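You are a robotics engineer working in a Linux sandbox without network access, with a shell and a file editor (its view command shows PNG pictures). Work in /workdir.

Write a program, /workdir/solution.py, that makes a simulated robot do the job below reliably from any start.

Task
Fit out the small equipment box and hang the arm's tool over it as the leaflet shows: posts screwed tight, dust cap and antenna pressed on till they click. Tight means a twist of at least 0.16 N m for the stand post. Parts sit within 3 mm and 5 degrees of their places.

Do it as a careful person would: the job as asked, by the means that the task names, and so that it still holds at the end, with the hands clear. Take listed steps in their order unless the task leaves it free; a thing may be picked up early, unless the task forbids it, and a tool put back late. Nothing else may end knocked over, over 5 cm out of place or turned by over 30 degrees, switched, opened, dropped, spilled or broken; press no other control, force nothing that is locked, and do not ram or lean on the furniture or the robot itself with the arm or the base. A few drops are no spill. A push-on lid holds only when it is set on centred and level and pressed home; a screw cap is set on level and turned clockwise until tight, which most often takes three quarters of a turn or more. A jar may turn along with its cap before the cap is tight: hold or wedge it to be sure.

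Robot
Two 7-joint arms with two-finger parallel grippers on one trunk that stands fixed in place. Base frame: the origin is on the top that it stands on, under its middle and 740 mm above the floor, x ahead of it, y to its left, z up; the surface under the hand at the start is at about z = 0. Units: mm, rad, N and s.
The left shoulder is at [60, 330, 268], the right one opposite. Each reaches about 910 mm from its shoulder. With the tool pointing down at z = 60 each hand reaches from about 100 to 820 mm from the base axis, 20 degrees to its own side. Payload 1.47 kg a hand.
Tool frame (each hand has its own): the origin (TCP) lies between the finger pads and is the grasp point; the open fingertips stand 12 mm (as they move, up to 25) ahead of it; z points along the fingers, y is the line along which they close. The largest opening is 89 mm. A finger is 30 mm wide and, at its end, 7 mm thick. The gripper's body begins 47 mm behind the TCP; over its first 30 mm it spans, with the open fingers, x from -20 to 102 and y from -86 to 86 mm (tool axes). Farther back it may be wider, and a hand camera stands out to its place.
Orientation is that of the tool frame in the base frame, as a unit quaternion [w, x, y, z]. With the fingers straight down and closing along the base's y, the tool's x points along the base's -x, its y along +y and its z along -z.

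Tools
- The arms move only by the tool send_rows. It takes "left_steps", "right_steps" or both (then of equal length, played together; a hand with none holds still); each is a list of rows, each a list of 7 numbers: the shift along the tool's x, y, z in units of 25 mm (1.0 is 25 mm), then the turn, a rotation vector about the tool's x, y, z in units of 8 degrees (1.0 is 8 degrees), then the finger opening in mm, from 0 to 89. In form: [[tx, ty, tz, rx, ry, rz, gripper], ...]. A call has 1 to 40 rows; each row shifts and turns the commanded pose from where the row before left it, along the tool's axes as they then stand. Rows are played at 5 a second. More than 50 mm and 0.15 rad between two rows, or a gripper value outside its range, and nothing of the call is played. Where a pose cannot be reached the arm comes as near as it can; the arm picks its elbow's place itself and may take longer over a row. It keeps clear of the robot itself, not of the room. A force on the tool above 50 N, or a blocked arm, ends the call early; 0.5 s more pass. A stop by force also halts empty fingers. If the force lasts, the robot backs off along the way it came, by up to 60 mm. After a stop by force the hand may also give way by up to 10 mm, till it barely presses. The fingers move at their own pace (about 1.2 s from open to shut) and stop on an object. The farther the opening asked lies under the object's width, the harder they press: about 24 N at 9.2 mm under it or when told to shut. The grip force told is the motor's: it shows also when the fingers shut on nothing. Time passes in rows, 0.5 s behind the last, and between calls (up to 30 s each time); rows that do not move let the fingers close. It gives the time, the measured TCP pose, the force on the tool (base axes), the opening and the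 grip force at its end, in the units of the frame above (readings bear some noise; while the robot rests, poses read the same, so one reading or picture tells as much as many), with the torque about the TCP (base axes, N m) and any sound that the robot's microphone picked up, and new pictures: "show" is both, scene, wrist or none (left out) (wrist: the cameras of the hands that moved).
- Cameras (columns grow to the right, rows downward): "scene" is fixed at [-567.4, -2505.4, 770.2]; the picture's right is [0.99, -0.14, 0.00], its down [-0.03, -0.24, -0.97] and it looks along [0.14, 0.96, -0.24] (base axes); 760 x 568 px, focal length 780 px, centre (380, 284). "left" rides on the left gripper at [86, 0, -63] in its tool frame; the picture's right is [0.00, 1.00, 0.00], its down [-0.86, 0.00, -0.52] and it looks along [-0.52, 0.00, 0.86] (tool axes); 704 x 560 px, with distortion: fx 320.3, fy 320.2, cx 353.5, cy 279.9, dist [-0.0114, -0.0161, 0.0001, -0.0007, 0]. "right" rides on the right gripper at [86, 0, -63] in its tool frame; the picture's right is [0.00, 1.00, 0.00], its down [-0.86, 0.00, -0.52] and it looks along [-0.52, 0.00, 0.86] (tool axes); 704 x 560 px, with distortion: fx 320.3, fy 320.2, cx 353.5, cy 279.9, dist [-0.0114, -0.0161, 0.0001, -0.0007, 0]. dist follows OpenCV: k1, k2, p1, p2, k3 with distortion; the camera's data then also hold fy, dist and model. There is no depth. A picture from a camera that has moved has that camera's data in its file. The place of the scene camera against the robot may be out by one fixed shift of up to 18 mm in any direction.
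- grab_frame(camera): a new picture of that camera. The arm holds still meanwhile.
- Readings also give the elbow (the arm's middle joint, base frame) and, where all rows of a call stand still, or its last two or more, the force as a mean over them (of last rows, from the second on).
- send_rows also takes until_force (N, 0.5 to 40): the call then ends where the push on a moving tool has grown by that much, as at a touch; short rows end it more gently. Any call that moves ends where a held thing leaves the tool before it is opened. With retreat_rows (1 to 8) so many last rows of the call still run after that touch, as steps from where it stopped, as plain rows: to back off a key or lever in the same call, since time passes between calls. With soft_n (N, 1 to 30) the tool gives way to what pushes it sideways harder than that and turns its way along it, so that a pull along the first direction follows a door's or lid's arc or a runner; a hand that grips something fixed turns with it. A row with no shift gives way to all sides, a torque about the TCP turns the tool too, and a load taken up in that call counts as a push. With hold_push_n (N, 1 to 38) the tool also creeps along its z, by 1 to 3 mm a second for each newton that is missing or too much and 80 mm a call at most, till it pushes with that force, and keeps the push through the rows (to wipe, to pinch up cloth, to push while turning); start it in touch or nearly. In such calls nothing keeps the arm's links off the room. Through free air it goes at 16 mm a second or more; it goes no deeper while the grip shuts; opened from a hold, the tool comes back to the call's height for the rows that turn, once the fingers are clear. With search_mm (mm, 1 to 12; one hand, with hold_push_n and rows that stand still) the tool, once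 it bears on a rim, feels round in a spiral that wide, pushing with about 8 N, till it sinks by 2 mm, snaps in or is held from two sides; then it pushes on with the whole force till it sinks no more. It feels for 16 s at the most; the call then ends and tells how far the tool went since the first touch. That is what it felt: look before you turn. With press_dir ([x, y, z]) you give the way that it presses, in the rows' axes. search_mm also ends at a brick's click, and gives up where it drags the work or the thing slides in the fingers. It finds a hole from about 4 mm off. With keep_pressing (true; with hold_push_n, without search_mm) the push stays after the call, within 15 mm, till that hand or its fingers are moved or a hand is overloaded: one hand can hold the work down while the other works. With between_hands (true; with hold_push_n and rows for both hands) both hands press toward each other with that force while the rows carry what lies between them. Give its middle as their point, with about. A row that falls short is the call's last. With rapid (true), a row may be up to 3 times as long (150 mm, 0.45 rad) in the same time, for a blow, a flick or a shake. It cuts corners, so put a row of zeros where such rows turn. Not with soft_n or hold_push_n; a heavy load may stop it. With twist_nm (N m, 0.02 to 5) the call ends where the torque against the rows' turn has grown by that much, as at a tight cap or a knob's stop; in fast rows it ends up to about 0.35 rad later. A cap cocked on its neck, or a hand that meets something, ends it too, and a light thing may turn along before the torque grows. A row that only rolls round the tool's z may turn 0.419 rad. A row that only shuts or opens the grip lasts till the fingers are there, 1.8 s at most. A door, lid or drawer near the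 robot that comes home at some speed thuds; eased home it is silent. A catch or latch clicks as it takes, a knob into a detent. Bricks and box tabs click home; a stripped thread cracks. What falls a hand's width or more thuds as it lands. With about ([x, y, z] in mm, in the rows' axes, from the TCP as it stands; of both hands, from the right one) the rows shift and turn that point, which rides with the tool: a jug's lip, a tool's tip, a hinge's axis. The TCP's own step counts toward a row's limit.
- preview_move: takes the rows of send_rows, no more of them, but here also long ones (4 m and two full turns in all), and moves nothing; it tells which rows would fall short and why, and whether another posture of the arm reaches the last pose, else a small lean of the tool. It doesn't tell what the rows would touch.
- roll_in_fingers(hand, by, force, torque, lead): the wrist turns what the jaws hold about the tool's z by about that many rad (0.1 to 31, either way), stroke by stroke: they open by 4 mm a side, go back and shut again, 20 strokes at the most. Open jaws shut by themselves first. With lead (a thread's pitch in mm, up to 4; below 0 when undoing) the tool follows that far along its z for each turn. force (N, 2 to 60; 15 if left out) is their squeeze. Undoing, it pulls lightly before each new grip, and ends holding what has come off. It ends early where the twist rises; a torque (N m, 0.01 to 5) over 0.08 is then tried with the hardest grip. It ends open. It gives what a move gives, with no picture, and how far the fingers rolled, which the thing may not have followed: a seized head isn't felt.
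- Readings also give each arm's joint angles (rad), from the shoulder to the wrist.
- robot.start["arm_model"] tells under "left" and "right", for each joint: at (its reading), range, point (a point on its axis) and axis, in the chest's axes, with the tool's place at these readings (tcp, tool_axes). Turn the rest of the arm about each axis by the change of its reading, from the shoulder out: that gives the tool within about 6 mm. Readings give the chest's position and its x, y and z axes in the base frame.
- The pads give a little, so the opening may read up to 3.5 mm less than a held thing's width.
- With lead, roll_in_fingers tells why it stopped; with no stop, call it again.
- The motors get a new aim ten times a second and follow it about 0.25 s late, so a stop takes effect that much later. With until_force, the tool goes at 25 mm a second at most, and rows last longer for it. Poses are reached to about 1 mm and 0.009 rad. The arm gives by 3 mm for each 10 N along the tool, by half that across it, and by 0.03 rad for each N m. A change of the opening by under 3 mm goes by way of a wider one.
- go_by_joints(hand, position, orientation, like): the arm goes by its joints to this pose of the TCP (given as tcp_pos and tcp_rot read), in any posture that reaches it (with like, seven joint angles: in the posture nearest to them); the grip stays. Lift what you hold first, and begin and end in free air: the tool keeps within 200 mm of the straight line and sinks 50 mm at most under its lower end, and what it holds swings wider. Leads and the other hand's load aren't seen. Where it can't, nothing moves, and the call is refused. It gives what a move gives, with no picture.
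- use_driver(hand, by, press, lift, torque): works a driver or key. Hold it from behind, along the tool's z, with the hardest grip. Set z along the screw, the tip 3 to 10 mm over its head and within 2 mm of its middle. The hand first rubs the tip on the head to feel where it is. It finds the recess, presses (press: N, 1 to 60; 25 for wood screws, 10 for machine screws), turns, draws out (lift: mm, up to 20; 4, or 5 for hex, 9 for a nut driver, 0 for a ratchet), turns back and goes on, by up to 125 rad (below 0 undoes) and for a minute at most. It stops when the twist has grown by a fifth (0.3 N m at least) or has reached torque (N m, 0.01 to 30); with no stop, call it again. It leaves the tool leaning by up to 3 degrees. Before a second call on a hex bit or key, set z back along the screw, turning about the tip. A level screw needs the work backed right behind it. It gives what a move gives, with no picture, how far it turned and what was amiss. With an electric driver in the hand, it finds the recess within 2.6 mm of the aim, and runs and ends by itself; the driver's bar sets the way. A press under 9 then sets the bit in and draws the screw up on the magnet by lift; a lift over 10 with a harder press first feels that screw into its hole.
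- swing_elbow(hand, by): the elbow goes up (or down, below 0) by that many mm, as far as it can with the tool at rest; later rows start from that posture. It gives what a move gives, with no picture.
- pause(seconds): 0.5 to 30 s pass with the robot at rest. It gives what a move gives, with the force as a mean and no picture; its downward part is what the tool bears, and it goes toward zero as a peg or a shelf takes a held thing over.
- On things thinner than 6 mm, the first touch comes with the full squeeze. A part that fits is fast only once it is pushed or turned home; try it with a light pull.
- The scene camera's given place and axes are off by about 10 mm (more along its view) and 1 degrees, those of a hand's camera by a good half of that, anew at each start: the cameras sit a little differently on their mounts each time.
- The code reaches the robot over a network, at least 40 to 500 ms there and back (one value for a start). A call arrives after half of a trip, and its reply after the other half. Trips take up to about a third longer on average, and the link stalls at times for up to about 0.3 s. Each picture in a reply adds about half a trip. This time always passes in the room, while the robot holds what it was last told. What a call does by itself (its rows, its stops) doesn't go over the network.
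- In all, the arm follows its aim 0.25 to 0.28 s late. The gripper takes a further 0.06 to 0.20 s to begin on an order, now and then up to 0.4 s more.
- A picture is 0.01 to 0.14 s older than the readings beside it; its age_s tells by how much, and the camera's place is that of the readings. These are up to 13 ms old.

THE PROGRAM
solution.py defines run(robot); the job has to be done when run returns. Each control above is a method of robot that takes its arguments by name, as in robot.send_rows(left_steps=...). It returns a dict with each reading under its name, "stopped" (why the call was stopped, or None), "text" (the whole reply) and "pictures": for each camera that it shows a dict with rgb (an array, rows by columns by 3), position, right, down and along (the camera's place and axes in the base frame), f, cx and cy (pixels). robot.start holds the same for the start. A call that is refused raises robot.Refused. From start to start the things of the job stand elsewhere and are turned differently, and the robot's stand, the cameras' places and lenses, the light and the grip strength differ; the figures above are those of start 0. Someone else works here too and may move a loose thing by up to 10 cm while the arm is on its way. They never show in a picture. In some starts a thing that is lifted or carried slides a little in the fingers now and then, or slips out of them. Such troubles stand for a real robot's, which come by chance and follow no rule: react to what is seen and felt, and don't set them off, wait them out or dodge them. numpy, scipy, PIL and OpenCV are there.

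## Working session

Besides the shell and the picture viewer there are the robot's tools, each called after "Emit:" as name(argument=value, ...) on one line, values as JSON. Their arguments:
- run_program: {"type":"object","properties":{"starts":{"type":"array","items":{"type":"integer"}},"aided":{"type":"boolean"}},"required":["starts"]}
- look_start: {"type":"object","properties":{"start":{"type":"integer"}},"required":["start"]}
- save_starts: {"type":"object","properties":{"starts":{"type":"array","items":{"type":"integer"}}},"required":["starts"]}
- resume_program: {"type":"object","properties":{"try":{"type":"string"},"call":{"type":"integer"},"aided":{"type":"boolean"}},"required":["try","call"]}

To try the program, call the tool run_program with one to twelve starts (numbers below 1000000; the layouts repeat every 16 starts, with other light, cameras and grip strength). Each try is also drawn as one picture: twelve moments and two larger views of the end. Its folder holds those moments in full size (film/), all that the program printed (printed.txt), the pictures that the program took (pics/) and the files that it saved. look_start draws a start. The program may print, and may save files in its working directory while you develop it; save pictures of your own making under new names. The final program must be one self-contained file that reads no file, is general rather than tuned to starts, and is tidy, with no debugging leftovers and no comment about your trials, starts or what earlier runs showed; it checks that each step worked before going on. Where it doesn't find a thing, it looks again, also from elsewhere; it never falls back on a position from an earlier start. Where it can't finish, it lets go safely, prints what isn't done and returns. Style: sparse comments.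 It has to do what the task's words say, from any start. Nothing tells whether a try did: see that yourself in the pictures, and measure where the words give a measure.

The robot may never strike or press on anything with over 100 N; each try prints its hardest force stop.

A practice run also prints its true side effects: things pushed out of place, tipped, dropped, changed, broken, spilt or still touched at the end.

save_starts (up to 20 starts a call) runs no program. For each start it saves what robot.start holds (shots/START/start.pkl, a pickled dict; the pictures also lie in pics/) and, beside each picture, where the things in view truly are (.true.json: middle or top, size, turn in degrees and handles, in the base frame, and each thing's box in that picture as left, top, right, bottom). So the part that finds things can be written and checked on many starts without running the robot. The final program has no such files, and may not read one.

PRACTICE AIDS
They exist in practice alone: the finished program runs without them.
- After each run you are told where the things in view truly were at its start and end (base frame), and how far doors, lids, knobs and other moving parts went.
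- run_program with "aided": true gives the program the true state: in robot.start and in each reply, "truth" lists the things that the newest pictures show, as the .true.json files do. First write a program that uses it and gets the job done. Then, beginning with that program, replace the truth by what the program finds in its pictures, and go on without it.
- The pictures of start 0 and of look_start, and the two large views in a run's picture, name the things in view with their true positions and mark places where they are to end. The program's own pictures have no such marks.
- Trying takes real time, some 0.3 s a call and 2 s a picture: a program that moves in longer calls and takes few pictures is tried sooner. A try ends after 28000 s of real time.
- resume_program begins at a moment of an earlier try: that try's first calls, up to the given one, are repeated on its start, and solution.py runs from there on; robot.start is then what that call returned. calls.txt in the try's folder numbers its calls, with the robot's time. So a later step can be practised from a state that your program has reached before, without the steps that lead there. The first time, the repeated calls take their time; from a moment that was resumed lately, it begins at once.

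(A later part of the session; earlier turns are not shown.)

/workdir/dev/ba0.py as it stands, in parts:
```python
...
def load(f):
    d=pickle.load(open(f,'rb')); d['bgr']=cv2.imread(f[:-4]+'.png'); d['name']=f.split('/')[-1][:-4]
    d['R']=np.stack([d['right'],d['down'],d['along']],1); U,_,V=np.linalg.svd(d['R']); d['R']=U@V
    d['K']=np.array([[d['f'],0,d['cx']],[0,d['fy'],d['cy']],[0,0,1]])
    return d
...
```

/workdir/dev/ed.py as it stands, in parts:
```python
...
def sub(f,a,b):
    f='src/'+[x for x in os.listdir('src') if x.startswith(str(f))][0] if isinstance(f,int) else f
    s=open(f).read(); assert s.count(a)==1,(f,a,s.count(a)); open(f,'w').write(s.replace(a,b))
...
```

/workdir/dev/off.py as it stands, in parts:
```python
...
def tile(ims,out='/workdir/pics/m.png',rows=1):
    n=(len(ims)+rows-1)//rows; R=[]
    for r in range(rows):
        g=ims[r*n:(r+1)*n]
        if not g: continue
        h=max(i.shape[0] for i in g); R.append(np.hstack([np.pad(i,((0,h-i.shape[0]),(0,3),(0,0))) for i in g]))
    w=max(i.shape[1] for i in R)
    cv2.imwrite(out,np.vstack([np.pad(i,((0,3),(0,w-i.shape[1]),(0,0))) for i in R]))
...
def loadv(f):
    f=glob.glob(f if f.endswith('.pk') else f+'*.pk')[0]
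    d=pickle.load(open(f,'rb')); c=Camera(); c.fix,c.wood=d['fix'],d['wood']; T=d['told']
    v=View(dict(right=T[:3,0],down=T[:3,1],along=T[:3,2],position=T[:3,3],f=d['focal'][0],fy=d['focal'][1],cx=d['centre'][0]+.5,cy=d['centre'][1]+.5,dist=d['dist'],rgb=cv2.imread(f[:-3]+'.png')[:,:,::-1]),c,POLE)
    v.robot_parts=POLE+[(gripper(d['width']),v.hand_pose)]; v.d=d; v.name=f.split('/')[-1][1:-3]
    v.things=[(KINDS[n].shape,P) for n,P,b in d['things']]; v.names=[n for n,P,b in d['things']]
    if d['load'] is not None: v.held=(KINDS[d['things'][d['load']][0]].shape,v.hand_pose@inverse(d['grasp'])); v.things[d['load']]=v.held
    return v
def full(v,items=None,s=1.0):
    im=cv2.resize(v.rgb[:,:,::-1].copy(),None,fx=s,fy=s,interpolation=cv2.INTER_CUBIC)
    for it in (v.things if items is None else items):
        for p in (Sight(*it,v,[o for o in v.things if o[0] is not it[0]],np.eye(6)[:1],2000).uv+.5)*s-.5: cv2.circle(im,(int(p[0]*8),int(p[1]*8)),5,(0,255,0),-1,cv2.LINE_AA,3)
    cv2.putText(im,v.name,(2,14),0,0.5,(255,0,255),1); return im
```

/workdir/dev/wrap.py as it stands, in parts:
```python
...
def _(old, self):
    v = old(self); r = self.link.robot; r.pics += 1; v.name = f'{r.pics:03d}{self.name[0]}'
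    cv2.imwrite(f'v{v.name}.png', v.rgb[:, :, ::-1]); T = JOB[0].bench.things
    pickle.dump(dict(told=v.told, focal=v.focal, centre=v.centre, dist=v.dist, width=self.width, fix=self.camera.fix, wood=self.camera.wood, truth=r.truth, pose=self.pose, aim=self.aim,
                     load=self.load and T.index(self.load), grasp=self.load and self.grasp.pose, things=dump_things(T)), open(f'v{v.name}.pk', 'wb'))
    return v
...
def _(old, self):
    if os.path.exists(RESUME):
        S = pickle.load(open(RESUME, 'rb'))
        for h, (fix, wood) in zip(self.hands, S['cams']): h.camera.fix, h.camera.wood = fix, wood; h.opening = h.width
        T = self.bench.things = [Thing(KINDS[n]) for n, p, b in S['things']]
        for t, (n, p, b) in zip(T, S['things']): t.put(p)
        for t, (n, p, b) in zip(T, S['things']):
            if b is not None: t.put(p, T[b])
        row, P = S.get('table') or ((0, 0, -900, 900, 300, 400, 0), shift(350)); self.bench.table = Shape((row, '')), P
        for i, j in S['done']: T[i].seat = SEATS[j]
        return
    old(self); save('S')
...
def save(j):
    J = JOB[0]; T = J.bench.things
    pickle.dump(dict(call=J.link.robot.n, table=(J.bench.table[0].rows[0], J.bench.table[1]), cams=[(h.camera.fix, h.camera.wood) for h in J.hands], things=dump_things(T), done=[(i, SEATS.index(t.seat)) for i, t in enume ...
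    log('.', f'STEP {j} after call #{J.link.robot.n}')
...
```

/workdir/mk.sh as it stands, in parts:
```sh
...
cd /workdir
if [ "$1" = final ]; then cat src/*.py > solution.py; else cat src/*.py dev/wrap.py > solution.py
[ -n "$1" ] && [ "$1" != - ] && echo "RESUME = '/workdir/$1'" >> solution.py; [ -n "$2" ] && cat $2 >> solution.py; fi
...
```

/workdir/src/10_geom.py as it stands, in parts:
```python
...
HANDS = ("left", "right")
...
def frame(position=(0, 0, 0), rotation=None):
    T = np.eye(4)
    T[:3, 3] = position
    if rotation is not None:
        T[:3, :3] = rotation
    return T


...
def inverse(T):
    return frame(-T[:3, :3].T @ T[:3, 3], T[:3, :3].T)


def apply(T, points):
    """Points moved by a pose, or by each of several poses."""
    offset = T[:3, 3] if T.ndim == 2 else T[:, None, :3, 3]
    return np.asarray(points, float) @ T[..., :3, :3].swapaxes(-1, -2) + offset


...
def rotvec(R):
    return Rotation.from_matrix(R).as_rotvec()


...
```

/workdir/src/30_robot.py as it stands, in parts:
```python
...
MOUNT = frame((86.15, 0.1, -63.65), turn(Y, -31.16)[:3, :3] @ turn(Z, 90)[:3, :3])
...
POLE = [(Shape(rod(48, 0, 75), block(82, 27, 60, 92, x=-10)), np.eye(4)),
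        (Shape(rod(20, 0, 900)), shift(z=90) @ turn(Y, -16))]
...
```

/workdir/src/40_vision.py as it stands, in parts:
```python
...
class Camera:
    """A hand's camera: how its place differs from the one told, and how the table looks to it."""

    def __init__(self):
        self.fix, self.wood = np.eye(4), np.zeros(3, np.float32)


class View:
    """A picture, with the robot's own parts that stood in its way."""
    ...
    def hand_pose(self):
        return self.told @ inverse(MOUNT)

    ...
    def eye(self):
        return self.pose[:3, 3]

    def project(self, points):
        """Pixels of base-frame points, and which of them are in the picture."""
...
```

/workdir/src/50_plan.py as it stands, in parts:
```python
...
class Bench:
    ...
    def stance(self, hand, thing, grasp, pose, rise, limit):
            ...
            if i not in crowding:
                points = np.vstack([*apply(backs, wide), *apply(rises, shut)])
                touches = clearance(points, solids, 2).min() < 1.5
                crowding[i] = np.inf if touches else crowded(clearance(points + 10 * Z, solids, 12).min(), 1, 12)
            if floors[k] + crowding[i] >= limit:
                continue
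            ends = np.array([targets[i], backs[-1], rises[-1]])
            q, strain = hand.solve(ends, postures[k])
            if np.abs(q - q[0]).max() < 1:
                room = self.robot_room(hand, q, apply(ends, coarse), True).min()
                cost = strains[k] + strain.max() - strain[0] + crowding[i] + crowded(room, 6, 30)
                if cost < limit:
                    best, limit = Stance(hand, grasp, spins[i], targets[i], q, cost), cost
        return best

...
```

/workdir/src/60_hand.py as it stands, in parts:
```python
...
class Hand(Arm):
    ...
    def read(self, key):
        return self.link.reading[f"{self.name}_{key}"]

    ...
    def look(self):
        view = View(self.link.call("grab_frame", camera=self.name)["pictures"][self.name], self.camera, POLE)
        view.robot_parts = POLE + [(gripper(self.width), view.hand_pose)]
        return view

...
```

```bash
cd /workdir; cat dev/off.py dev/ed.py dev/st.py; grep -n "" runs/028_start37/log.txt | sed -n '/carry oblong nest (156/,/did not go in/p' | cut -c1-190 | grep -v "go_b" | tail -14
```

```text
import pickle,glob,sys,time,os,json
TABLE_W=1
for _f in sorted(glob.glob('/workdir/src/[1-5]*.py')): exec(compile(open(_f).read(),_f,'exec'))
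np.set_printoptions(suppress=True,precision=2,linewidth=200)
def at(x,y,yaw=0,z=0): return shift(x,y,z)@turn(Z,yaw)
def loadviews(run,cal=True):
    cams={'L':Camera(),'R':Camera()}; V={}; truth=[]
    for f in sorted(glob.glob(run+'/[LR]??.pkl')):
        d=pickle.load(open(f,'rb')); n=f.split('/')[-1][:-4]; d['rgb']=cv2.imread(f[:-4]+'.png')[:,:,::-1]
        h='left' if n[0]=='L' else 'right'
        v=View(d,cams[n[0]],[]); v.name=n; v.read=d['read']; v.hand=h
        v.robot_parts=[(gripper(round(min(89,d['read'][h+'_grip_width']))),v.told@inverse(MOUNT))]+POLE
        V[n]=v
        for t in d.get('truth') or []:
            if not any(t['name']==o['name'] and np.linalg.norm(np.subtract(t['centre'],o['centre']))<3 for o in truth): truth.append(t)
    if cal and os.path.exists(run+'/fix.npy'):
        cams['L'].fix,cams['R'].fix=np.load(run+'/fix.npy')
    return V,truth
SH={'box':BOX,'block':PEG_BLOCK,'cradle':CRADLE,'leaflet':LEAFLET,'post':POST,'round':ROUND_NEST,'oblong':OBLONG_NEST,'antenna':ANTENNA,'cap':CAP,'bridge':BRIDGE,'tool':TOOL,'pin':PIN}
def truepose(t):
    n=t['name'].split(); n=n[-2] if n[-1]=='nest' else n[-1]; x,y,z=t['centre']; T=at(x,y,t['yaw'],max(0,t['foot_top_z'][0]))
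    if n=='pin': T=at(x,y,t['yaw'],8)@turn(X,90)
    if n=='leaflet': T=T@shift(y=-96.5)@turn(X,-29)
    if n=='tool' and t['tilt']>10: T=at(x,y,t['yaw'],z)@turn(Y,t['tilt'])@shift(z=-65)
    return n,T
def over(items,v,size=400,blockers=(),pad=10):
    A=[Sight(sh,T,v,blockers,np.eye(6)[:1],2000).uv for sh,T in items]; a=np.vstack(A)
    if not len(a): return np.zeros((size,size,3),np.uint8)
    c=(a.min(0)+a.max(0))/2; half=(a.max(0)-a.min(0)).max()/2+pad; s=size/2/half
    M=np.array([[s,0,size/2-c[0]*s],[0,s,size/2-c[1]*s]]); im=cv2.warpAffine(v.rgb[:,:,::-1].copy(),M,(size,size),flags=cv2.INTER_CUBIC)
    for p in a*s+M[:,2]: cv2.circle(im,(int(p[0]*8),int(p[1]*8)),6,(0,255,0),-1,cv2.LINE_AA,3)
    cv2.putText(im,getattr(v,'name',''),(2,12),0,0.45,(255,0,255),1)
    return im
def tile(ims,out='/workdir/pics/m.png',rows=1):
    n=(len(ims)+rows-1)//rows; R=[]
    for r in range(rows):
        g=ims[r*n:(r+1)*n]
        if not g: continue
        h=max(i.shape[0] for i in g); R.append(np.hstack([np.pad(i,((0,h-i.shape[0]),(0,3),(0,0))) for i in g]))
    w=max(i.shape[1] for i in R)
    cv2.imwrite(out,np.vstack([np.pad(i,((0,3),(0,w-i.shape[1]),(0,0))) for i in R]))
RUNS=sorted(glob.glob('/workdir/runs/01[01]_start*'))
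KN={'block':'peg block','round':'round nest','oblong':'oblong nest'}
def loadv(f):
    f=glob.glob(f if f.endswith('.pk') else f+'*.pk')[0]
    d=pickle.load(open(f,'rb')); c=Camera(); c.fix,c.wood=d['fix'],d['wood']; T=d['told']
    v=View(dict(right=T[:3,0],down=T[:3,1],along=T[:3,2],position=T[:3,3],f=d['focal'][0],fy=d['focal'][1],cx=d['centre'][0]+.5,cy=d['centre'][1]+.5,dist=d['dist'],rgb=cv2.imread(f[:-3]+'.png')[:,:,::-1]),c,POLE)
    v.robot_parts=POLE+[(gripper(d['width']),v.hand_pose)]; v.d=d; v.name=f.split('/')[-1][1:-3]
    v.things=[(KINDS[n].shape,P) for n,P,b in d['things']]; v.names=[n for n,P,b in d['things']]
    if d['load'] is not None: v.held=(KINDS[d['things'][d['load']][0]].shape,v.hand_pose@inverse(d['grasp'])); v.things[d['load']]=v.held
    return v
def full(v,items=None,s=1.0):
    im=cv2.resize(v.rgb[:,:,::-1].copy(),None,fx=s,fy=s,interpolation=cv2.INTER_CUBIC)
    for it in (v.things if items is None else items):
        for p in (Sight(*it,v,[o for o in v.things if o[0] is not it[0]],np.eye(6)[:1],2000).uv+.5)*s-.5: cv2.circle(im,(int(p[0]*8),int(p[1]*8)),5,(0,255,0),-1,cv2.LINE_AA,3)
    cv2.putText(im,v.name,(2,14),0,0.5,(255,0,255),1); return im
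import os; os.chdir('/workdir')
def sub(f,a,b):
    f='src/'+[x for x in os.listdir('src') if x.startswith(str(f))][0] if isinstance(f,int) else f
    s=open(f).read(); assert s.count(a)==1,(f,a,s.count(a)); open(f,'w').write(s.replace(a,b))
def between(f,a,b,new):
    f='src/'+[x for x in os.listdir('src') if x.startswith(str(f))][0] if isinstance(f,int) else f
    s=open(f).read(); assert s.count(a)==1,(f,a,s.count(a)); i=s.index(a); j=s.index(b,i) if b else len(s); open(f,'w').write(s[:i]+new+s[j:])
__name__='m'
exec(open('/workdir/dev/tplan.py').read())
def state(run,j):
    run=glob.glob(f'/workdir/runs/{run}')[0]; S=pickle.load(open(f'{run}/state{j}.pk','rb'))
    r=FakeRobot(); r.start=pickle.load(open(run+'/start.pk','rb')); J=Job(r)
    for h in J.hands: h.__class__=FakeHand; h.joints=h.parked
    T=J.bench.things=[Thing(KINDS[n]) for n,p,b in S['things']]
    for t,(n,p,b) in zip(T,S['things']): t.put(p)
    for t,(n,p,b) in zip(T,S['things']):
        if b is not None: t.put(p,T[b])
    for i,j in S['done']: T[i].seat=SEATS[j]
    row,P=S['table']; J.bench.table=Shape((row,'')),P
    return J
169:. #147 send l t399 (156.2 -51.1 24.4) F(1.1 0.8 0.2) w87.5 
170:. #148 send l t401 (156.1 -51.1 24.6) F(-0.6 -0.7 0.4) w77.0 
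171:. #149 send l t404 (155.6 -50.7 83.9) F(0.7 -0.1 -1.6) w77.0 
177:! 034l inhand 0.61 (was 0.07) (3.5 0.6 -6.6)/0.0 true(0 -1.3 -0.2) y-91
178:. 034l confirm box True by (0.1 0 0) true(0.5 0.2 0) y-91
179:. #156 send l t413 (309.6 20.9 110.8) F(-0.2 0 -1.8) w77.0 
180:- 035l inhand 0.63 (was 0.63) (0 0 0)/-0.0 true(-0.9 -0.6 -0.5) y-91
181:. 035l confirm box True by (0 0 0) true(0.5 0.2 0) y-91
182:. #158 send l t415 (309.8 20.2 107.4) F(0.5 -0.9 1.8) w77.0 
183:- #159 send l t416 (309.4 20.6 107.3) F(-0.9 1.1 1) w77.0  TOUCH
184:- #160 send l t417 (310.1 19.9 107.3) F(-2.6 2.6 8.8) w77.0 {'hold_push_n': 9}
185:! #161 send l t421 (305.8 21.4 94.3) F(0.5 0.5 0.3) w77.0 {'hold_push_n': 10, 'search_mm': 4} the left tool went since the first touch: [-4.1, 1.6, -13.1] stopped in row 4 (left hand): i
186:. #162 send l t424 (305.8 21.1 143.3) F(-0.7 -0.8 -1.2) w77.0 
187:! TROUBLE Changed the oblong nest did not go in
```

```bash
cd /workdir; export OMP_NUM_THREADS=1 OPENBLAS_NUM_THREADS=1; cat > /tmp/a.py <<'E'
exec(open('/workdir/dev/off.py').read())
R='/workdir/runs/028_start37/'
ims=[]
for n in ('016','017','018','019','034','035','036'):
    v=loadv(R+'v'+n)
    print(n,v.d['pose'][:3,3],[(t['name'],t['centre'],t['foot_top_z'],t['tilt']) for t in v.d['truth'] if ('post' in t['name'] and n<'02') or ('oblong' in t['name'] and n>'02')])
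    if n in('017','018','034','035'): ims.append(full(v)[120:560,100:620])
tile(ims,rows=2)
E
python /tmp/a.py
```

```text
016 [ 365.2 -126.7  156.8] [('stand post', [364.0, -125.0, 88.0], [26.0, 149.0], 0), ('stand post', [404.0, -195.0, 88.0], [26.0, 149.0], 0)]
017 [395.9 195.7 227. ] [('stand post', [396.0, 195.0, 188.0], [127.0, 250.0], 0), ('stand post', [404.0, -195.0, 88.0], [26.0, 149.0], 0)]
018 [393.7 195.5 190.6] [('stand post', [394.0, 195.0, 152.0], [91.0, 214.0], 0), ('stand post', [404.0, -195.0, 88.0], [26.0, 149.0], 0)]
019 [395.8 196.  248.2] [('stand post', [396.0, 195.0, 132.0], [70.0, 193.0], 0), ('stand post', [404.0, -195.0, 88.0], [26.0, 149.0], 0)]
034 [305.7  21.3 148.6] [('small oblong nest', [306.0, 21.0, 151.0], [124.0, 178.0], 0)]
035 [309.6  20.9 110.8] [('small oblong nest', [309.0, 21.0, 113.0], [86.0, 140.0], 0)]
036 [309.7  21.5 143.2] [('small oblong nest', [310.0, 21.0, 146.0], [119.0, 173.0], 0)]
```

View /workdir/pics/m.png

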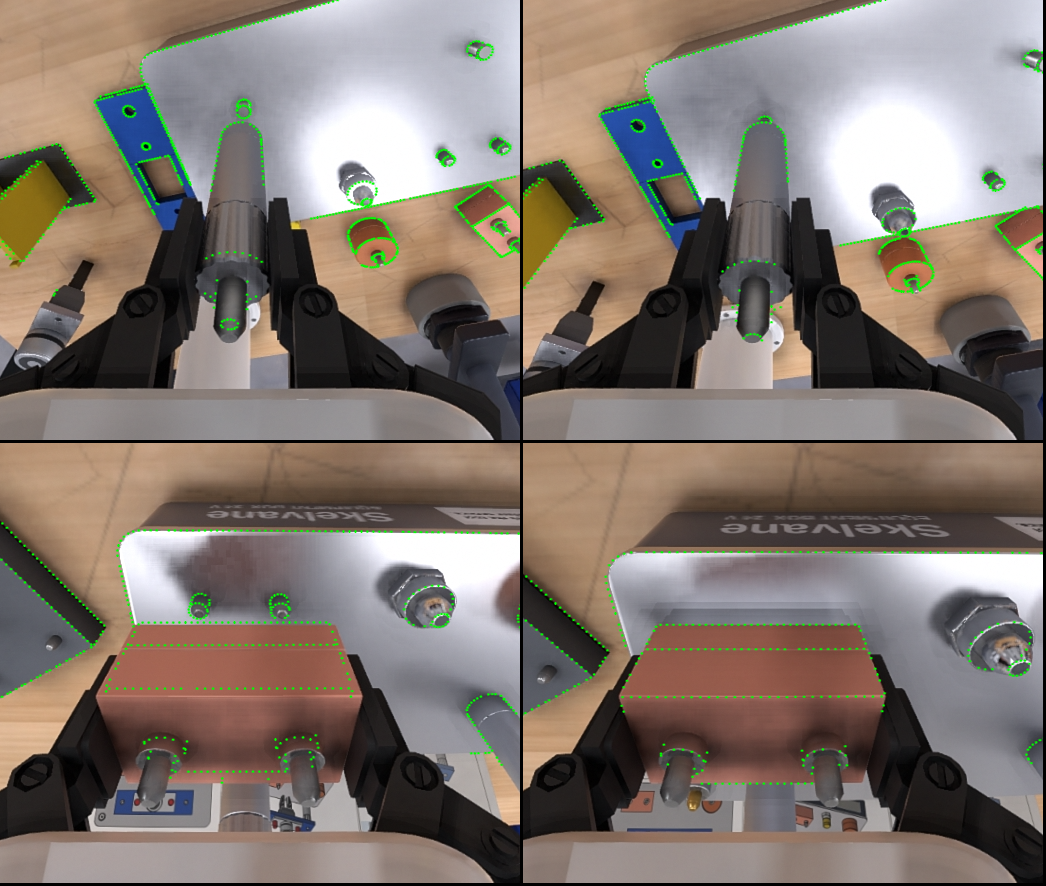

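```bash
cd /workdir; export OMP_NUM_THREADS=1 OPENBLAS_NUM_THREADS=1; cat > /tmp/a.py <<'E'
exec(open('/workdir/dev/off.py').read())
for R in sorted(glob.glob('/workdir/runs/02[378]_start*')):
    out=[]
    for h in 'lr':
        A=[]
        for f in sorted(glob.glob(R+f'/v*{h}.pk')):
            d=pickle.load(open(f,'rb')); M=inverse(MOUNT)@inverse(d['pose'])@d['told']
            D=inverse(d['pose'])@d['told']@inverse(MOUNT)
            A.append(np.r_[(inverse(d['pose'])@d['told'])[:3,3]-MOUNT[:3,3],np.degrees(rotvec(D[:3,:3]))])
        A=np.array(A); out.append(f"{np.round(np.median(A,0),1)} sd {np.abs(A-np.median(A,0)).max(0)[:3].max():.1f} fix {np.round(np.r_[d['fix'][:3,3],np.degrees(rotvec(d['fix'][:3,:3]))],1)}")
    print(R[-11:],*out)
E
python /tmp/a.py | sed 's/  */ /g'
```

```text
/023_start0 [ 0.1 0.3 0.4 -0. 0. 0. ] sd 1.3 fix [ 0.3 -0.8 -6.8 0.2 -0.6 -0.4] [ 0.1 -0.1 -0.4 0. 0. 0. ] sd 1.1 fix [ 2. -4.6 -9.9 -0.1 0.2 -0.1]
023_start10 [ 0.5 0.1 0.3 -0. 0. 0. ] sd 1.4 fix [-0.8 3.3 -2.4 0.5 -0. -0.1] [-0. -0. -0.3 0. 0. -0. ] sd 1.5 fix [ 2.9 0.3 -5.5 -0.5 -0.5 -0.5]
023_start11 [-0.1 -0.2 0.2 0. -0. -0. ] sd 1.1 fix [ 4.3 -2. -7.5 0. 0.6 0.1] [ 0.2 -0.1 -0.5 0. 0.1 -0.1] sd 1.6 fix [ 0.9 2.8 5.3 0.1 -0. -0.1]
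023_start12 [0.7 0.3 0.3 0. 0. 0. ] sd 1.4 fix [-1.9 1.4 3.8 -0.7 -0.3 -0.8] [ 0.1 -0. -0.6 0. 0. -0. ] sd 0.9 fix [-1.9 0.9 -1.3 0.4 0.6 0.1]
023_start13 [ 0.2 0.1 0.3 -0. 0.1 -0. ] sd 0.9 fix [ 2.3 -1.4 -8.1 0.4 -0.1 0.4] [ 0. -0. -0.2 -0. -0. -0. ] sd 3.4 fix [-7.7 6. -2.9 0.2 1. -0.2]
023_start14 [ 0.2 -0.4 0.2 -0. 0.1 -0.1] sd 1.1 fix [ 7.3 4.5 -3.3 0.1 -0.2 0.4] [ 0.1 -0. -0.3 -0. 0. -0.1] sd 1.0 fix [-4.6 -6.5 -4.2 -0.2 -0.9 0.6]
023_start15 [ 0.3 -0.3 0.4 0. 0. 0. ] sd 0.9 fix [-3.1 1.3 8. 0.1 0.8 0.3] [ 0.1 -0.1 -0.2 -0. 0. 0.1] sd 0.9 fix [ 0.2 -2.1 5. -0.4 -0. -0.6]
/023_start4 [-0.5 -0.4 1. 0. -0. 0. ] sd 1.0 fix [ -1.8 0.1 -14.7 -0.6 -0.6 0.5] [ 0. -0.2 -0.2 0. 0. 0. ] sd 1.0 fix [-2.5 5.8 -5.8 0.4 0. -0.5]
/023_start6 [-0.1 0.3 0.2 0. -0.1 -0.1] sd 1.0 fix [ 4.4 4.3 0.5 -0.1 -0.3 -0.8] [ 0.1 -0.2 -0.5 -0. 0. -0.1] sd 1.0 fix [ -0.5 2.8 -11.4 0.4 0. -0.3]
/023_start7 [-0.1 0.3 0.3 0. 0. -0.1] sd 1.2 fix [-1.4 3.2 14.4 -0.4 0.1 0. ] [ 0.1 -0.2 -0.5 -0. 0. -0.1] sd 1.2 fix [-1.1 -4.8 6.2 -0.2 0.2 0. ]
027_start32 [-0.1 -0.2 0.2 -0. 0. -0.1] sd 2.0 fix [-3.8 -1.8 5.2 0.4 -0.2 -0.5] [ 0.1 0. -0.5 -0. 0. -0.1] sd 1.5 fix [ 1.2 -6.2 4.7 -0.6 -0.2 0.3]
027_start33 [ 0.2 -0.6 0.1 -0. 0. 0. ] sd 1.2 fix [ 6.5 -3.5 -5.3 0. -0.3 0.2] [ 0.1 -0.2 -0.6 0. 0. 0.1] sd 1.6 fix [-3.2 -0. 7.4 -0.4 -0.2 0.5]
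027_start38 [-0.3 -0.2 0.4 -0. 0. -0. ] sd 1.2 fix [ 2.6 -2.3 -4.9 -0.5 -0.1 0.7] [ 0.1 -0.1 -0.2 0. 0. -0. ] sd 1.1 fix [-3.4 -5. -7.5 -0.3 0.1 -0.8]
027_start39 [-0.3 -0.2 0.1 -0.1 0.1 -0. ] sd 1.3 fix [ 0.8 -2.1 1.4 0.2 -0.2 -0.8] [ 0.1 -0.3 -0.5 -0.1 -0.1 -0.1] sd 1.5 fix [ 2.7 -3.3 1.4 -0.3 0.2 0.4]
027_start41 [ 0.4 0.3 0.7 -0. -0.1 -0.1] sd 1.5 fix [ 3.1 8.1 6.9 -0.3 -0.2 0.2] [-0. -0.1 -0.4 0. -0. -0. ] sd 1.2 fix [-1.1 -1.9 -3.4 0.2 0.5 -0.3]
027_start44 [ 0.3 -0.3 0.2 0. 0. -0. ] sd 1.9 fix [-4.3 -1.4 -7.4 -0.3 0.3 -0.3] [ 0.2 -0.1 -0.5 -0. 0. -0. ] sd 1.5 fix [ 3.9 -0.7 8.5 -0.5 0.6 -0.3]
028_start34 [-0.3 -0.1 0.3 0. 0.1 -0. ] sd 1.2 fix [ 4.7 -10.5 -3.8 0.4 0.6 -0.1] [ 0. -0.2 -0.3 -0. 0. -0.1] sd 1.2 fix [ 5.2 0.6 1.1 -0.3 -0. -0. ]
028_start35 [ 0.2 -0.4 0.3 0. 0. -0.1] sd 1.2 fix [-5.3 -2. 5.8 -0.1 -0.3 1. ] [ 0.2 -0.1 -0.6 -0. 0. -0.1] sd 1.4 fix [ 2.1 0.2 2.7 -0. -0.9 0.7]
028_start36 [ 0.4 -0.1 0.3 0. 0. 0.1] sd 1.2 fix [ 0.6 2.4 7.6 -0.4 -0.1 -0.4] [ 0. -0. -0.3 0. 0.1 0.1] sd 0.8 fix [-3.1 2.6 8.6 -0.1 -0.4 -0.4]
028_start37 [-3.6 -0.3 6.3 0. 0. 0. ] sd 1.0 fix [ 7. 1. -20.7 -0.1 0.3 0. ] [ 0.3 -0.2 -0.1 -0.1 -0. 0. ] sd 0.7 fix [ 4.2 5.7 5.6 -0.5 -0.2 0.1]
028_start40 [-0.1 0.2 0.3 0. -0. 0. ] sd 1.0 fix [ 2.4 -3.4 -2.6 -0.4 0.2 -0.9] [ 0.1 -0.1 -0.3 0. 0. 0. ] sd 1.1 fix [-0.2 0.7 8. -0.3 0.4 -0.5]
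028_start42 [ 0.6 -0.1 0.3 -0. 0. 0.1] sd 1.2 fix [-5.4 0.4 1.5 0.4 -0.4 0.1] [ 0.1 -0.1 -0.5 -0. 0. 0.1] sd 1.4 fix [ 2.1 -0.9 -3.8 -0.5 -0.5 0.3]
028_start43 [-0.3 0.1 0.2 -0. 0. -0. ] sd 1.3 fix [ 1.3 1.1 -5.1 0.2 0.3 0.1] [ 0.1 -0.2 -0.6 0. 0. -0. ] sd 1.5 fix [-0.7 -3.6 -0.5 0.1 -0.6 0.6]
028_start45 [-0.1 -0.1 0.3 -0. 0. -0. ] sd 1.5 fix [-0.5 3.4 20.5 -0.3 -0.2 -0.3] [ 0. -0.1 -0.4 -0. 0. -0. ] sd 2.3 fix [ 0.6 -1.9 1.1 0. 0.4 -0.1]
028_start46 [ 0.1 -0.5 0.3 -0. 0.1 0. ] sd 1.2 fix [-2.1 -4.2 -1. -0.1 -0.1 0.3] [ 0.3 -0.1 -0.5 -0.1 0. 0. ] sd 1.6 fix [-2.9 3.4 -1.6 -0.5 -0.3 -0.1]
028_start47 [ 0.4 0.1 0.3 -0. 0. -0. ] sd 2.2 fix [-1.2 -4.7 -4.4 0.6 -0.4 0.6] [-0.1 -0.1 -0.6 -0. 0. -0.1] sd 1.3 fix [ 7.3 -1.7 -10. -0. 0.4 -0. ]
028_start48 [ 0.2 -0.1 0.3 0. 0. 0. ] sd 1.1 fix [-3. 3.8 -5.5 0.1 0.7 0.1] [ 0.1 -0.2 -0.3 -0. -0. 0. ] sd 1.3 fix [-2.1 2. -0.9 -0.2 -0.5 -0.2]
028_start54 [ 0.4 -0.3 0.3 -0. -0. 0. ] sd 1.1 fix [-6.4 -1.4 -4.4 0.4 0.3 -0.2] [ 0.3 -0. -0.1 0. 0. 0. ] sd 0.9 fix [-1.4 -0.7 -7.5 -0.4 -0.1 -0.4]
```

```bash
cd /workdir; export OMP_NUM_THREADS=1 OPENBLAS_NUM_THREADS=1; cat > /tmp/a.py <<'E'
exec(open('/workdir/dev/off.py').read())
for f in sorted(glob.glob('/workdir/shots/*/start.pkl')):
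    S=pickle.load(open(f,'rb')); out=[]
    for h in HANDS:
        w,x,y,z=S[h+'_tcp_rot']; P=frame(S[h+'_tcp_pos'],Rotation.from_quat([x,y,z,w]).as_matrix())
        v=View(S['pictures'][h],Camera(),[]); M=inverse(P)@v.told
        out.append(np.r_[M[:3,3]-MOUNT[:3,3],np.degrees(rotvec(M[:3,:3]@MOUNT[:3,:3].T))])
    print(f.split('/')[-2],*out,S['left_tcp_rot'],S['left_tcp_pos'],S['pictures']['left']['position'])
E
python /tmp/a.py | sed 's/  */ /g' | head -20; sed -n '1,6p' runs/028_start37/calls.txt | cut -c1-200; ls runs/028_start37 | head -30 | tr '\n' ' '
```

```text
0 [ 0.65 -0.3 0.15 -0.01 -0. 0.01] [-0.05 -0.1 -0.45 -0.01 -0. 0.07] [0.0, 0.0, 1.0, 0.0] [389.3, 43.1, 322.2] [302.5 42.9 385.7]
1 [ 0.15 0.3 0.25 -0.02 -0. -0.05] [ 0.25 0.1 -0.35 -0.01 -0.05 -0.03] [0.0, 0.0, 1.0, 0.0] [389.8, 38.0, 337.8] [303.5 38.4 401.2]
10 [-0.25 -0.7 0.05 -0.02 0.08 0.01] [-0.25 -0.3 -0.55 0.01 0.06 0.02] [0.0, 0.0, 1.0, 0.0] [359.3, 155.5, 334.1] [273.4 154.9 397.7]
11 [ 0.15 0.6 0.55 -0.01 -0.02 -0.05] [ 0.05 0.2 -0.45 -0.03 -0.03 -0.06] [0.0, 0.0, 1.0, 0.0] [354.8, 165.7, 324.6] [268.5 166.4 387.7]
12 [-0.05 -0.7 0.45 -0.01 0.05 0.03] [ 0.05 -0.4 -0.75 0.02 0.05 0.01] [0.0, 0.0, 1.0, 0.0] [388.6, 251.2, 331.5] [302.5 250.6 394.7]
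13 [-0.05 -0.5 0.25 0.09 0.01 -0.04] [ 0.25 -0.3 -0.35 0.08 0. -0.02] [0.0, 0.0, 1.0, 0.0] [341.5, 387.5, 345.3] [255.4 387.1 408.7]
14 [-0.65 -0.1 0.45 0.01 -0.04 -0.07] [-0.15 0. -0.25 -0.01 -0. -0.06] [0.0, 0.0, 1.0, 0.0] [391.8, 246.1, 323.0] [306.3 246.1 386.2]
15 [-0.15 0.3 0.25 -0.03 -0.01 0.05] [-0.05 0. -0.25 -0.05 -0. 0.04] [0.0, 0.0, 1.0, 0.0] [430.0, 435.0, 295.7] [344. 435.4 359.1]
2 [-0.25 -0.7 0.45 -0.09 0.1 0.11] [-0.25 0. -0.55 -0.09 0.01 0.15] [0.0, 0.0, 1.0, 0.0] [342.2, 190.6, 365.0] [256.3 190. 428.2]
3 [-0.45 0.1 0.25 0.05 0.06 0.02] [-0.05 -0.2 -0.15 0.04 0.03 0.03] [0.0, 0.0, 1.0, 0.0] [384.6, 73.6, 366.6] [298.9 73.8 430. ]
4 [-0.65 0.3 1.15 -0.08 0.05 0.03] [ 0.05 0.3 -0.35 -0.1 0.02 0.06] [0.0, 0.0, 1.0, 0.0] [368.1, 280.7, 349.5] [282.6 281.1 412. ]
5 [ 0.15 0.4 0.25 0.02 0.01 -0.06] [ 0.25 0.3 -0.45 0.02 0.03 -0.04] [0.0, 0.0, 1.0, 0.0] [384.2, 257.5, 287.7] [297.9 258. 351.1]
6 [ 0.05 -0.1 0.35 -0.14 0.04 -0.1 ] [ 0.22 0. -0.82 -0.1 0.09 -0.04] [0.0, 0.0, 1.0, 0.0] [345.6, 307.7, 331.0] [259.4 307.7 394.3]
7 [ 0.65 -0.4 0.25 0.06 0. -0.09] [ 0.25 -0.3 -0.55 0.06 -0.03 -0.11] [0.0, 0.0, 1.0, 0.0] [437.0, 152.5, 277.2] [350.2 152.2 340.6]
8 [ 0.15 -0.7 0.05 -0. -0.05 -0.1 ] [ 0.05 -0.7 -0.75 -0. -0.05 -0.1 ] [0.0, 0.0, 1.0, 0.0] [447.1, 119.3, 274.1] [360.8 118.7 337.7]
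9 [-0.15 -0.8 0.15 0.02 0.02 -0.05] [-0.25 -0.2 -0.35 0.02 0.03 -0.09] [0.0, 0.0, 1.0, 0.0] [462.5, -5.8, 360.1] [376.5 -6.5 423.6]
1 1.2 s send_rows
2 2.4 s send_rows
3 5.1 s go_by_joints
4 7.7 s go_by_joints
5 7.8 s grab_frame
6 10.6 s go_by_joints
calls.txt film film.png log.txt pics printed.txt solution.py start.pk state0.pk state1.pk state2.pk state3.pk stateE.pk stateS.pk v001l.pk v001l.png v002l.pk v002l.png v003l.pk v003l.png v004l.pk v004l.png v005l.pk v005l.png v006l.pk v006l.png v007l.pk v007l.png v008r.pk v008r.png 
```

Emit:
save_starts(starts=[37])

```text
shots/37: start.pkl, pics/000_scene.true.json, pics/000_right.true.json, pics/000_left.true.json
```

```bash
cd /workdir; export OMP_NUM_THREADS=1 OPENBLAS_NUM_THREADS=1; cat > /tmp/e.py <<'E'
exec(open('/workdir/dev/ed.py').read())
sub(40,'''    """A hand's camera: how its place differs from the one told, and how the table looks to it."""

    def __init__(self):
        self.fix, self.wood = np.eye(4), np.zeros(3, np.float32)
''','''    """A hand's camera: where on the hand it is told to be, how its true place differs, how the table looks to it."""

    def __init__(self):
        self.places, self.fix, self.wood = [], np.eye(4), np.zeros(3, np.float32)

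    @property
    def mount(self):
        return frame(np.median(self.places, 0), MOUNT[:3, :3])
''')
sub(40,"return self.told @ inverse(MOUNT)","return self.told @ inverse(self.camera.mount)")
sub(60,'''self.camera, POLE)
''','''self.camera, POLE)
        self.camera.places.append(apply(inverse(self.pose), view.told[:3, 3]))
''')
sub(50,'''            if np.abs(q - q[0]).max() < 1:
''','''            if np.abs(q - q[0]).max() < 1 and strain.max() < np.inf:
''')
sub('dev/wrap.py',"fix=self.camera.fix, wood=self.camera.wood,","fix=self.camera.fix, wood=self.camera.wood, mount=self.camera.mount[:3, 3],")
sub('dev/wrap.py',"for h, (fix, wood) in zip(self.hands, S['cams']): h.camera.fix, h.camera.wood = fix, wood; h.opening = h.width","for h, (fix, wood, *pl) in zip(self.hands, S['cams']): h.camera.fix, h.camera.wood = fix, wood; h.opening = h.width; h.camera.places = pl[0] if pl else [MOUNT[:3, 3]] * 7")
sub('dev/wrap.py',"cams=[(h.camera.fix, h.camera.wood) for","cams=[(h.camera.fix, h.camera.wood, h.camera.places) for")
sub('dev/off.py',"c.fix,c.wood=d['fix'],d['wood'];","c.fix,c.wood=d['fix'],d['wood']; c.places=[d.get('mount',MOUNT[:3,3])];")
E
python /tmp/e.py; cat dev/tplan.py; cat dev/thand.py; cat dev/tfind.py
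```

```text
import glob
exec(open('/workdir/dev/off.py').read())
for _f in sorted(glob.glob('/workdir/src/[6-8]*.py')): exec(compile(open(_f).read(),_f,'exec'))
import sys; sys.path.insert(0,'/workdir/dev')
import lay
class FakeHand(Hand):
    joints=None; width=40
class FakeRobot: pass
def setup(run):
    V,truth=loadviews(run); truth+=[t for t in lay.things(int(run[-2:])%16) if not any(o['name']==t['name'] and np.linalg.norm(np.subtract(t['centre'],o['centre']))<35 for o in truth)]
    r=FakeRobot(); r.start=pickle.load(open(run+'/start.pk','rb')); J=Job(r)
    for h in J.hands: h.__class__=FakeHand; h.joints=h.parked
    seen=set()
    for t in truth:
        n,T=truepose(t)
        if n=='leaflet' and n in seen: continue
        seen.add(n); th=Thing(KINDS[KN.get(n,n)]); th.put(T); J.bench.things.append(th)
    V=list(V.values()); [balance(c,[v for v in V if v.camera is c]) for c in {id(v.camera):v.camera for v in V}.values()]; J.bench.table=Votes(V).table()
    J.out=[]; J.t=time.time()
    def carry(th,p,seat=None):
        b=J.bench; a,c=p[:2]; h=a.hand; tp=time.time()-J.t; t=time.time()
        for o in J.hands:
            if o is not h: o.joints=o.parked
        h.width=a.grasp.opening; r1=b.route(h,a.behind)
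        h.joints=a.above; h.load=th; h.grasp=a.grasp; h.width=a.grasp.width; r2=b.route(h,c.above)
        h.load=None; h.joints=c.behind; th.put(p.goal,seat and b.the(seat.base)); th.seat=seat; r3=b.route(h,h.parked); tr=time.time()-t
        rs=[len(r) if r else '!!' for r in (r1,r2,r3)]
        if p.cost>9 or not seat or '!!' in rs or tp>8 or tr>5 or max(rs)>6:
            J.out.append(f"{th.name[:4]} {h.name[0]} t{180-lean(a.grasp.pose):.0f} w{a.grasp.width} {a.grasp.cost:.0f}+{a.cost:.0f}+{c.cost:.0f} r{rs}"+' flip'*int(min(a.at[5],c.at[5])<0)+f' {tp:.0f}s/{tr:.0f}s'+('' if seat else f' VIA'))
        J.t=time.time()
    J.carry=carry
    return J
if __name__=='__main__':
  for i in sys.argv[1:]:
    J=setup(RUNS[int(i)]); t0=time.time(); J.free_pins(); J.out.append(f'built from {time.time()-t0:.0f}s'); J.t=time.time()
    try:
        for seat in SEATS: J.fit(seat)
    except Hopeless as e: J.out.append(f'!!{e}')
    print(i,' | '.join(J.out),f'{time.time()-t0:.0f}s',flush=True)
exec(open('/workdir/dev/dim2.py').read())
for _f in sorted(glob.glob('/workdir/src/[6-8]*.py')): exec(compile(open(_f).read(),_f,'exec'))
import types,collections
rs=np.random.default_rng(1); out=collections.defaultdict(list); S=Scout(types.SimpleNamespace(hands=[]))
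for r in sys.argv[1:]:
  for v in runviews(r):
    if v.d['load'] is None: continue
    n=v.names[v.d['load']]; sh,T=v.held; m=apply(T,sh.middle); tr=[t for t in v.d['truth'] or [] if t['name'].endswith(n)]
    if not tr: continue
    t=min(tr,key=lambda t:np.linalg.norm(t['centre']-m))
    if np.linalg.norm(t['centre']-m)>1.7 or abs(t['tilt']-lean(T))>1.2 or lean(T)>20: continue
    H=v.hand_pose
    for mode in (0,1,1,2,2):
        a=rs.uniform(0,6.3); d=H[:3,:3]@np.array([math.cos(a),0,math.sin(a)])*rs.uniform(2,6)*(mode>0)
        P=nudged(T,np.r_[d,H[:3,1]*rs.choice([-1,1])*rs.uniform(3,9)*(mode>1)],apply(H,(0,0,15)))
        th=Thing(KINDS[n]); th.put(P); h=types.SimpleNamespace(load=th,grasp=Grasp(inverse(P)@H,v.d['width'],0),taken_at=v.d.get('taken_at',H))
        s=S.refit_load(h,v); Q=H@inverse(h.grasp.pose); tip=(0,0,sh.middle[2]-sh.half[2]); e=apply(Q,tip)-apply(T,tip)
        out[n,mode].append((np.hypot(*e[:2]),abs(e[2]),gap(Q,T)[1],s))
for n in HOLDS:
    print(f'{n:12}',*[f"n{len(a)} xy {np.median(a[:,0]):.1f}/{a[:,0].max():.1f} z {np.median(a[:,1]):.1f}/{a[:,1].max():.1f} a {np.median(a[:,2]):.0f}/{a[:,2].max():.0f} s{a[:,3].min():.2f} |" for a in (np.array(out[n,m]) for m in range(3)) if len(a)])
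__name__='m'
exec(open('/workdir/dev/tplan.py').read())
def survey_views(run):
    if glob.glob(run+'/L00.pkl'):
        V,truth=loadviews(run); V=[v for n,v in V.items() if n[1]=='0']
        for c in {id(v.camera):v.camera for v in V}.values(): balance(c,[v for v in V if v.camera is c])
    else:
        F=sorted(glob.glob(run+'/v*.pk')); V=[]; truth=[]; S=pickle.load(open(run+'/stateS.pk','rb')) if os.path.exists(run+'/stateS.pk') else None
        for f in F[:14]:
            d=pickle.load(open(f,'rb')); v=loadv(f); v.camera.fix,v.camera.wood=S['cams'][f[-4]=='r']; V.append(v)
    truth=lay.things(int(run.split('start')[1])%16)
    return V,truth
for a in sys.argv[1:]:
    run=RUNS[int(a)] if a.isdigit() else glob.glob(f'/workdir/runs/{a}')[0]
    V,truth=survey_views(run); things=[truepose(t) for t in truth]
    r=FakeRobot(); r.start=pickle.load(open(run+'/start.pk','rb')); J=Job(r); J.bench.things=[Thing(KINDS[n]) for n in STOCK]
    t0=time.time(); votes=Votes(V); out=[]; C=J.scout.candidates
    def cand(th,v):
        th.sc=[]
        for c in C(th,v): th.sc.append(c[0]); yield c
    J.scout.candidates=cand
    for th in J.bench.things:
        J.scout.locate(th,votes); k=th.kind
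        if th.lost: out.append(f'!!{th.name} LOST {max(th.sc):.2f}'); continue
        T=th.pose; G=[P for n,P in things if KN.get(n,n)==th.name] or [T]; P=min(G,key=lambda P:np.linalg.norm(apply(P,k.shape.middle)-th.middle))
        e=np.linalg.norm(apply(P,k.shape.middle)-th.middle)
        an=min(gap(P@turn(Z,y),T)[1] for y in range(0,360,k.symmetry)) if k.symmetry else math.degrees(math.acos(min(1,P[:3,2]@T[:3,2])))
        out.append(f"{th.name[:3]} {100*max(th.sc):.0f}"+(f"!!{e:.0f}/{an:.0f}" if (e>2.5 or an>4) and th.name!='leaflet' else ''))
    print(a,' '.join(out),round(time.time()-t0),flush=True)
```

```bash
cd /workdir; export OMP_NUM_THREADS=1 OPENBLAS_NUM_THREADS=1; cat > /tmp/a.py <<'E'
exec(open('/workdir/dev/off.py').read())
R='/workdir/runs/028_start45/'
ims=[full(loadv(R+'v'+n),s=.6) for n in ('066','067','068','075')]
R='/workdir/runs/028_start42/'
fs=sorted(glob.glob(R+'v*.pk'))
for f in fs[68:76]:
    v=loadv(f); uv,ok=v.project(np.array([199,92,21.]))
    if ok and len(ims)<6 and v.d['load'] is None: ims.append(cv2.resize(v.rgb[max(0,int(uv[1])-56):int(uv[1])+56,max(0,int(uv[0])-70):int(uv[0])+70,::-1],(422,336),interpolation=cv2.INTER_CUBIC)); print(f)
tile(ims,rows=2)
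E
python /tmp/a.py
```

```text
/workdir/runs/028_start42/v071r.pk
/workdir/runs/028_start42/v072r.pk
```

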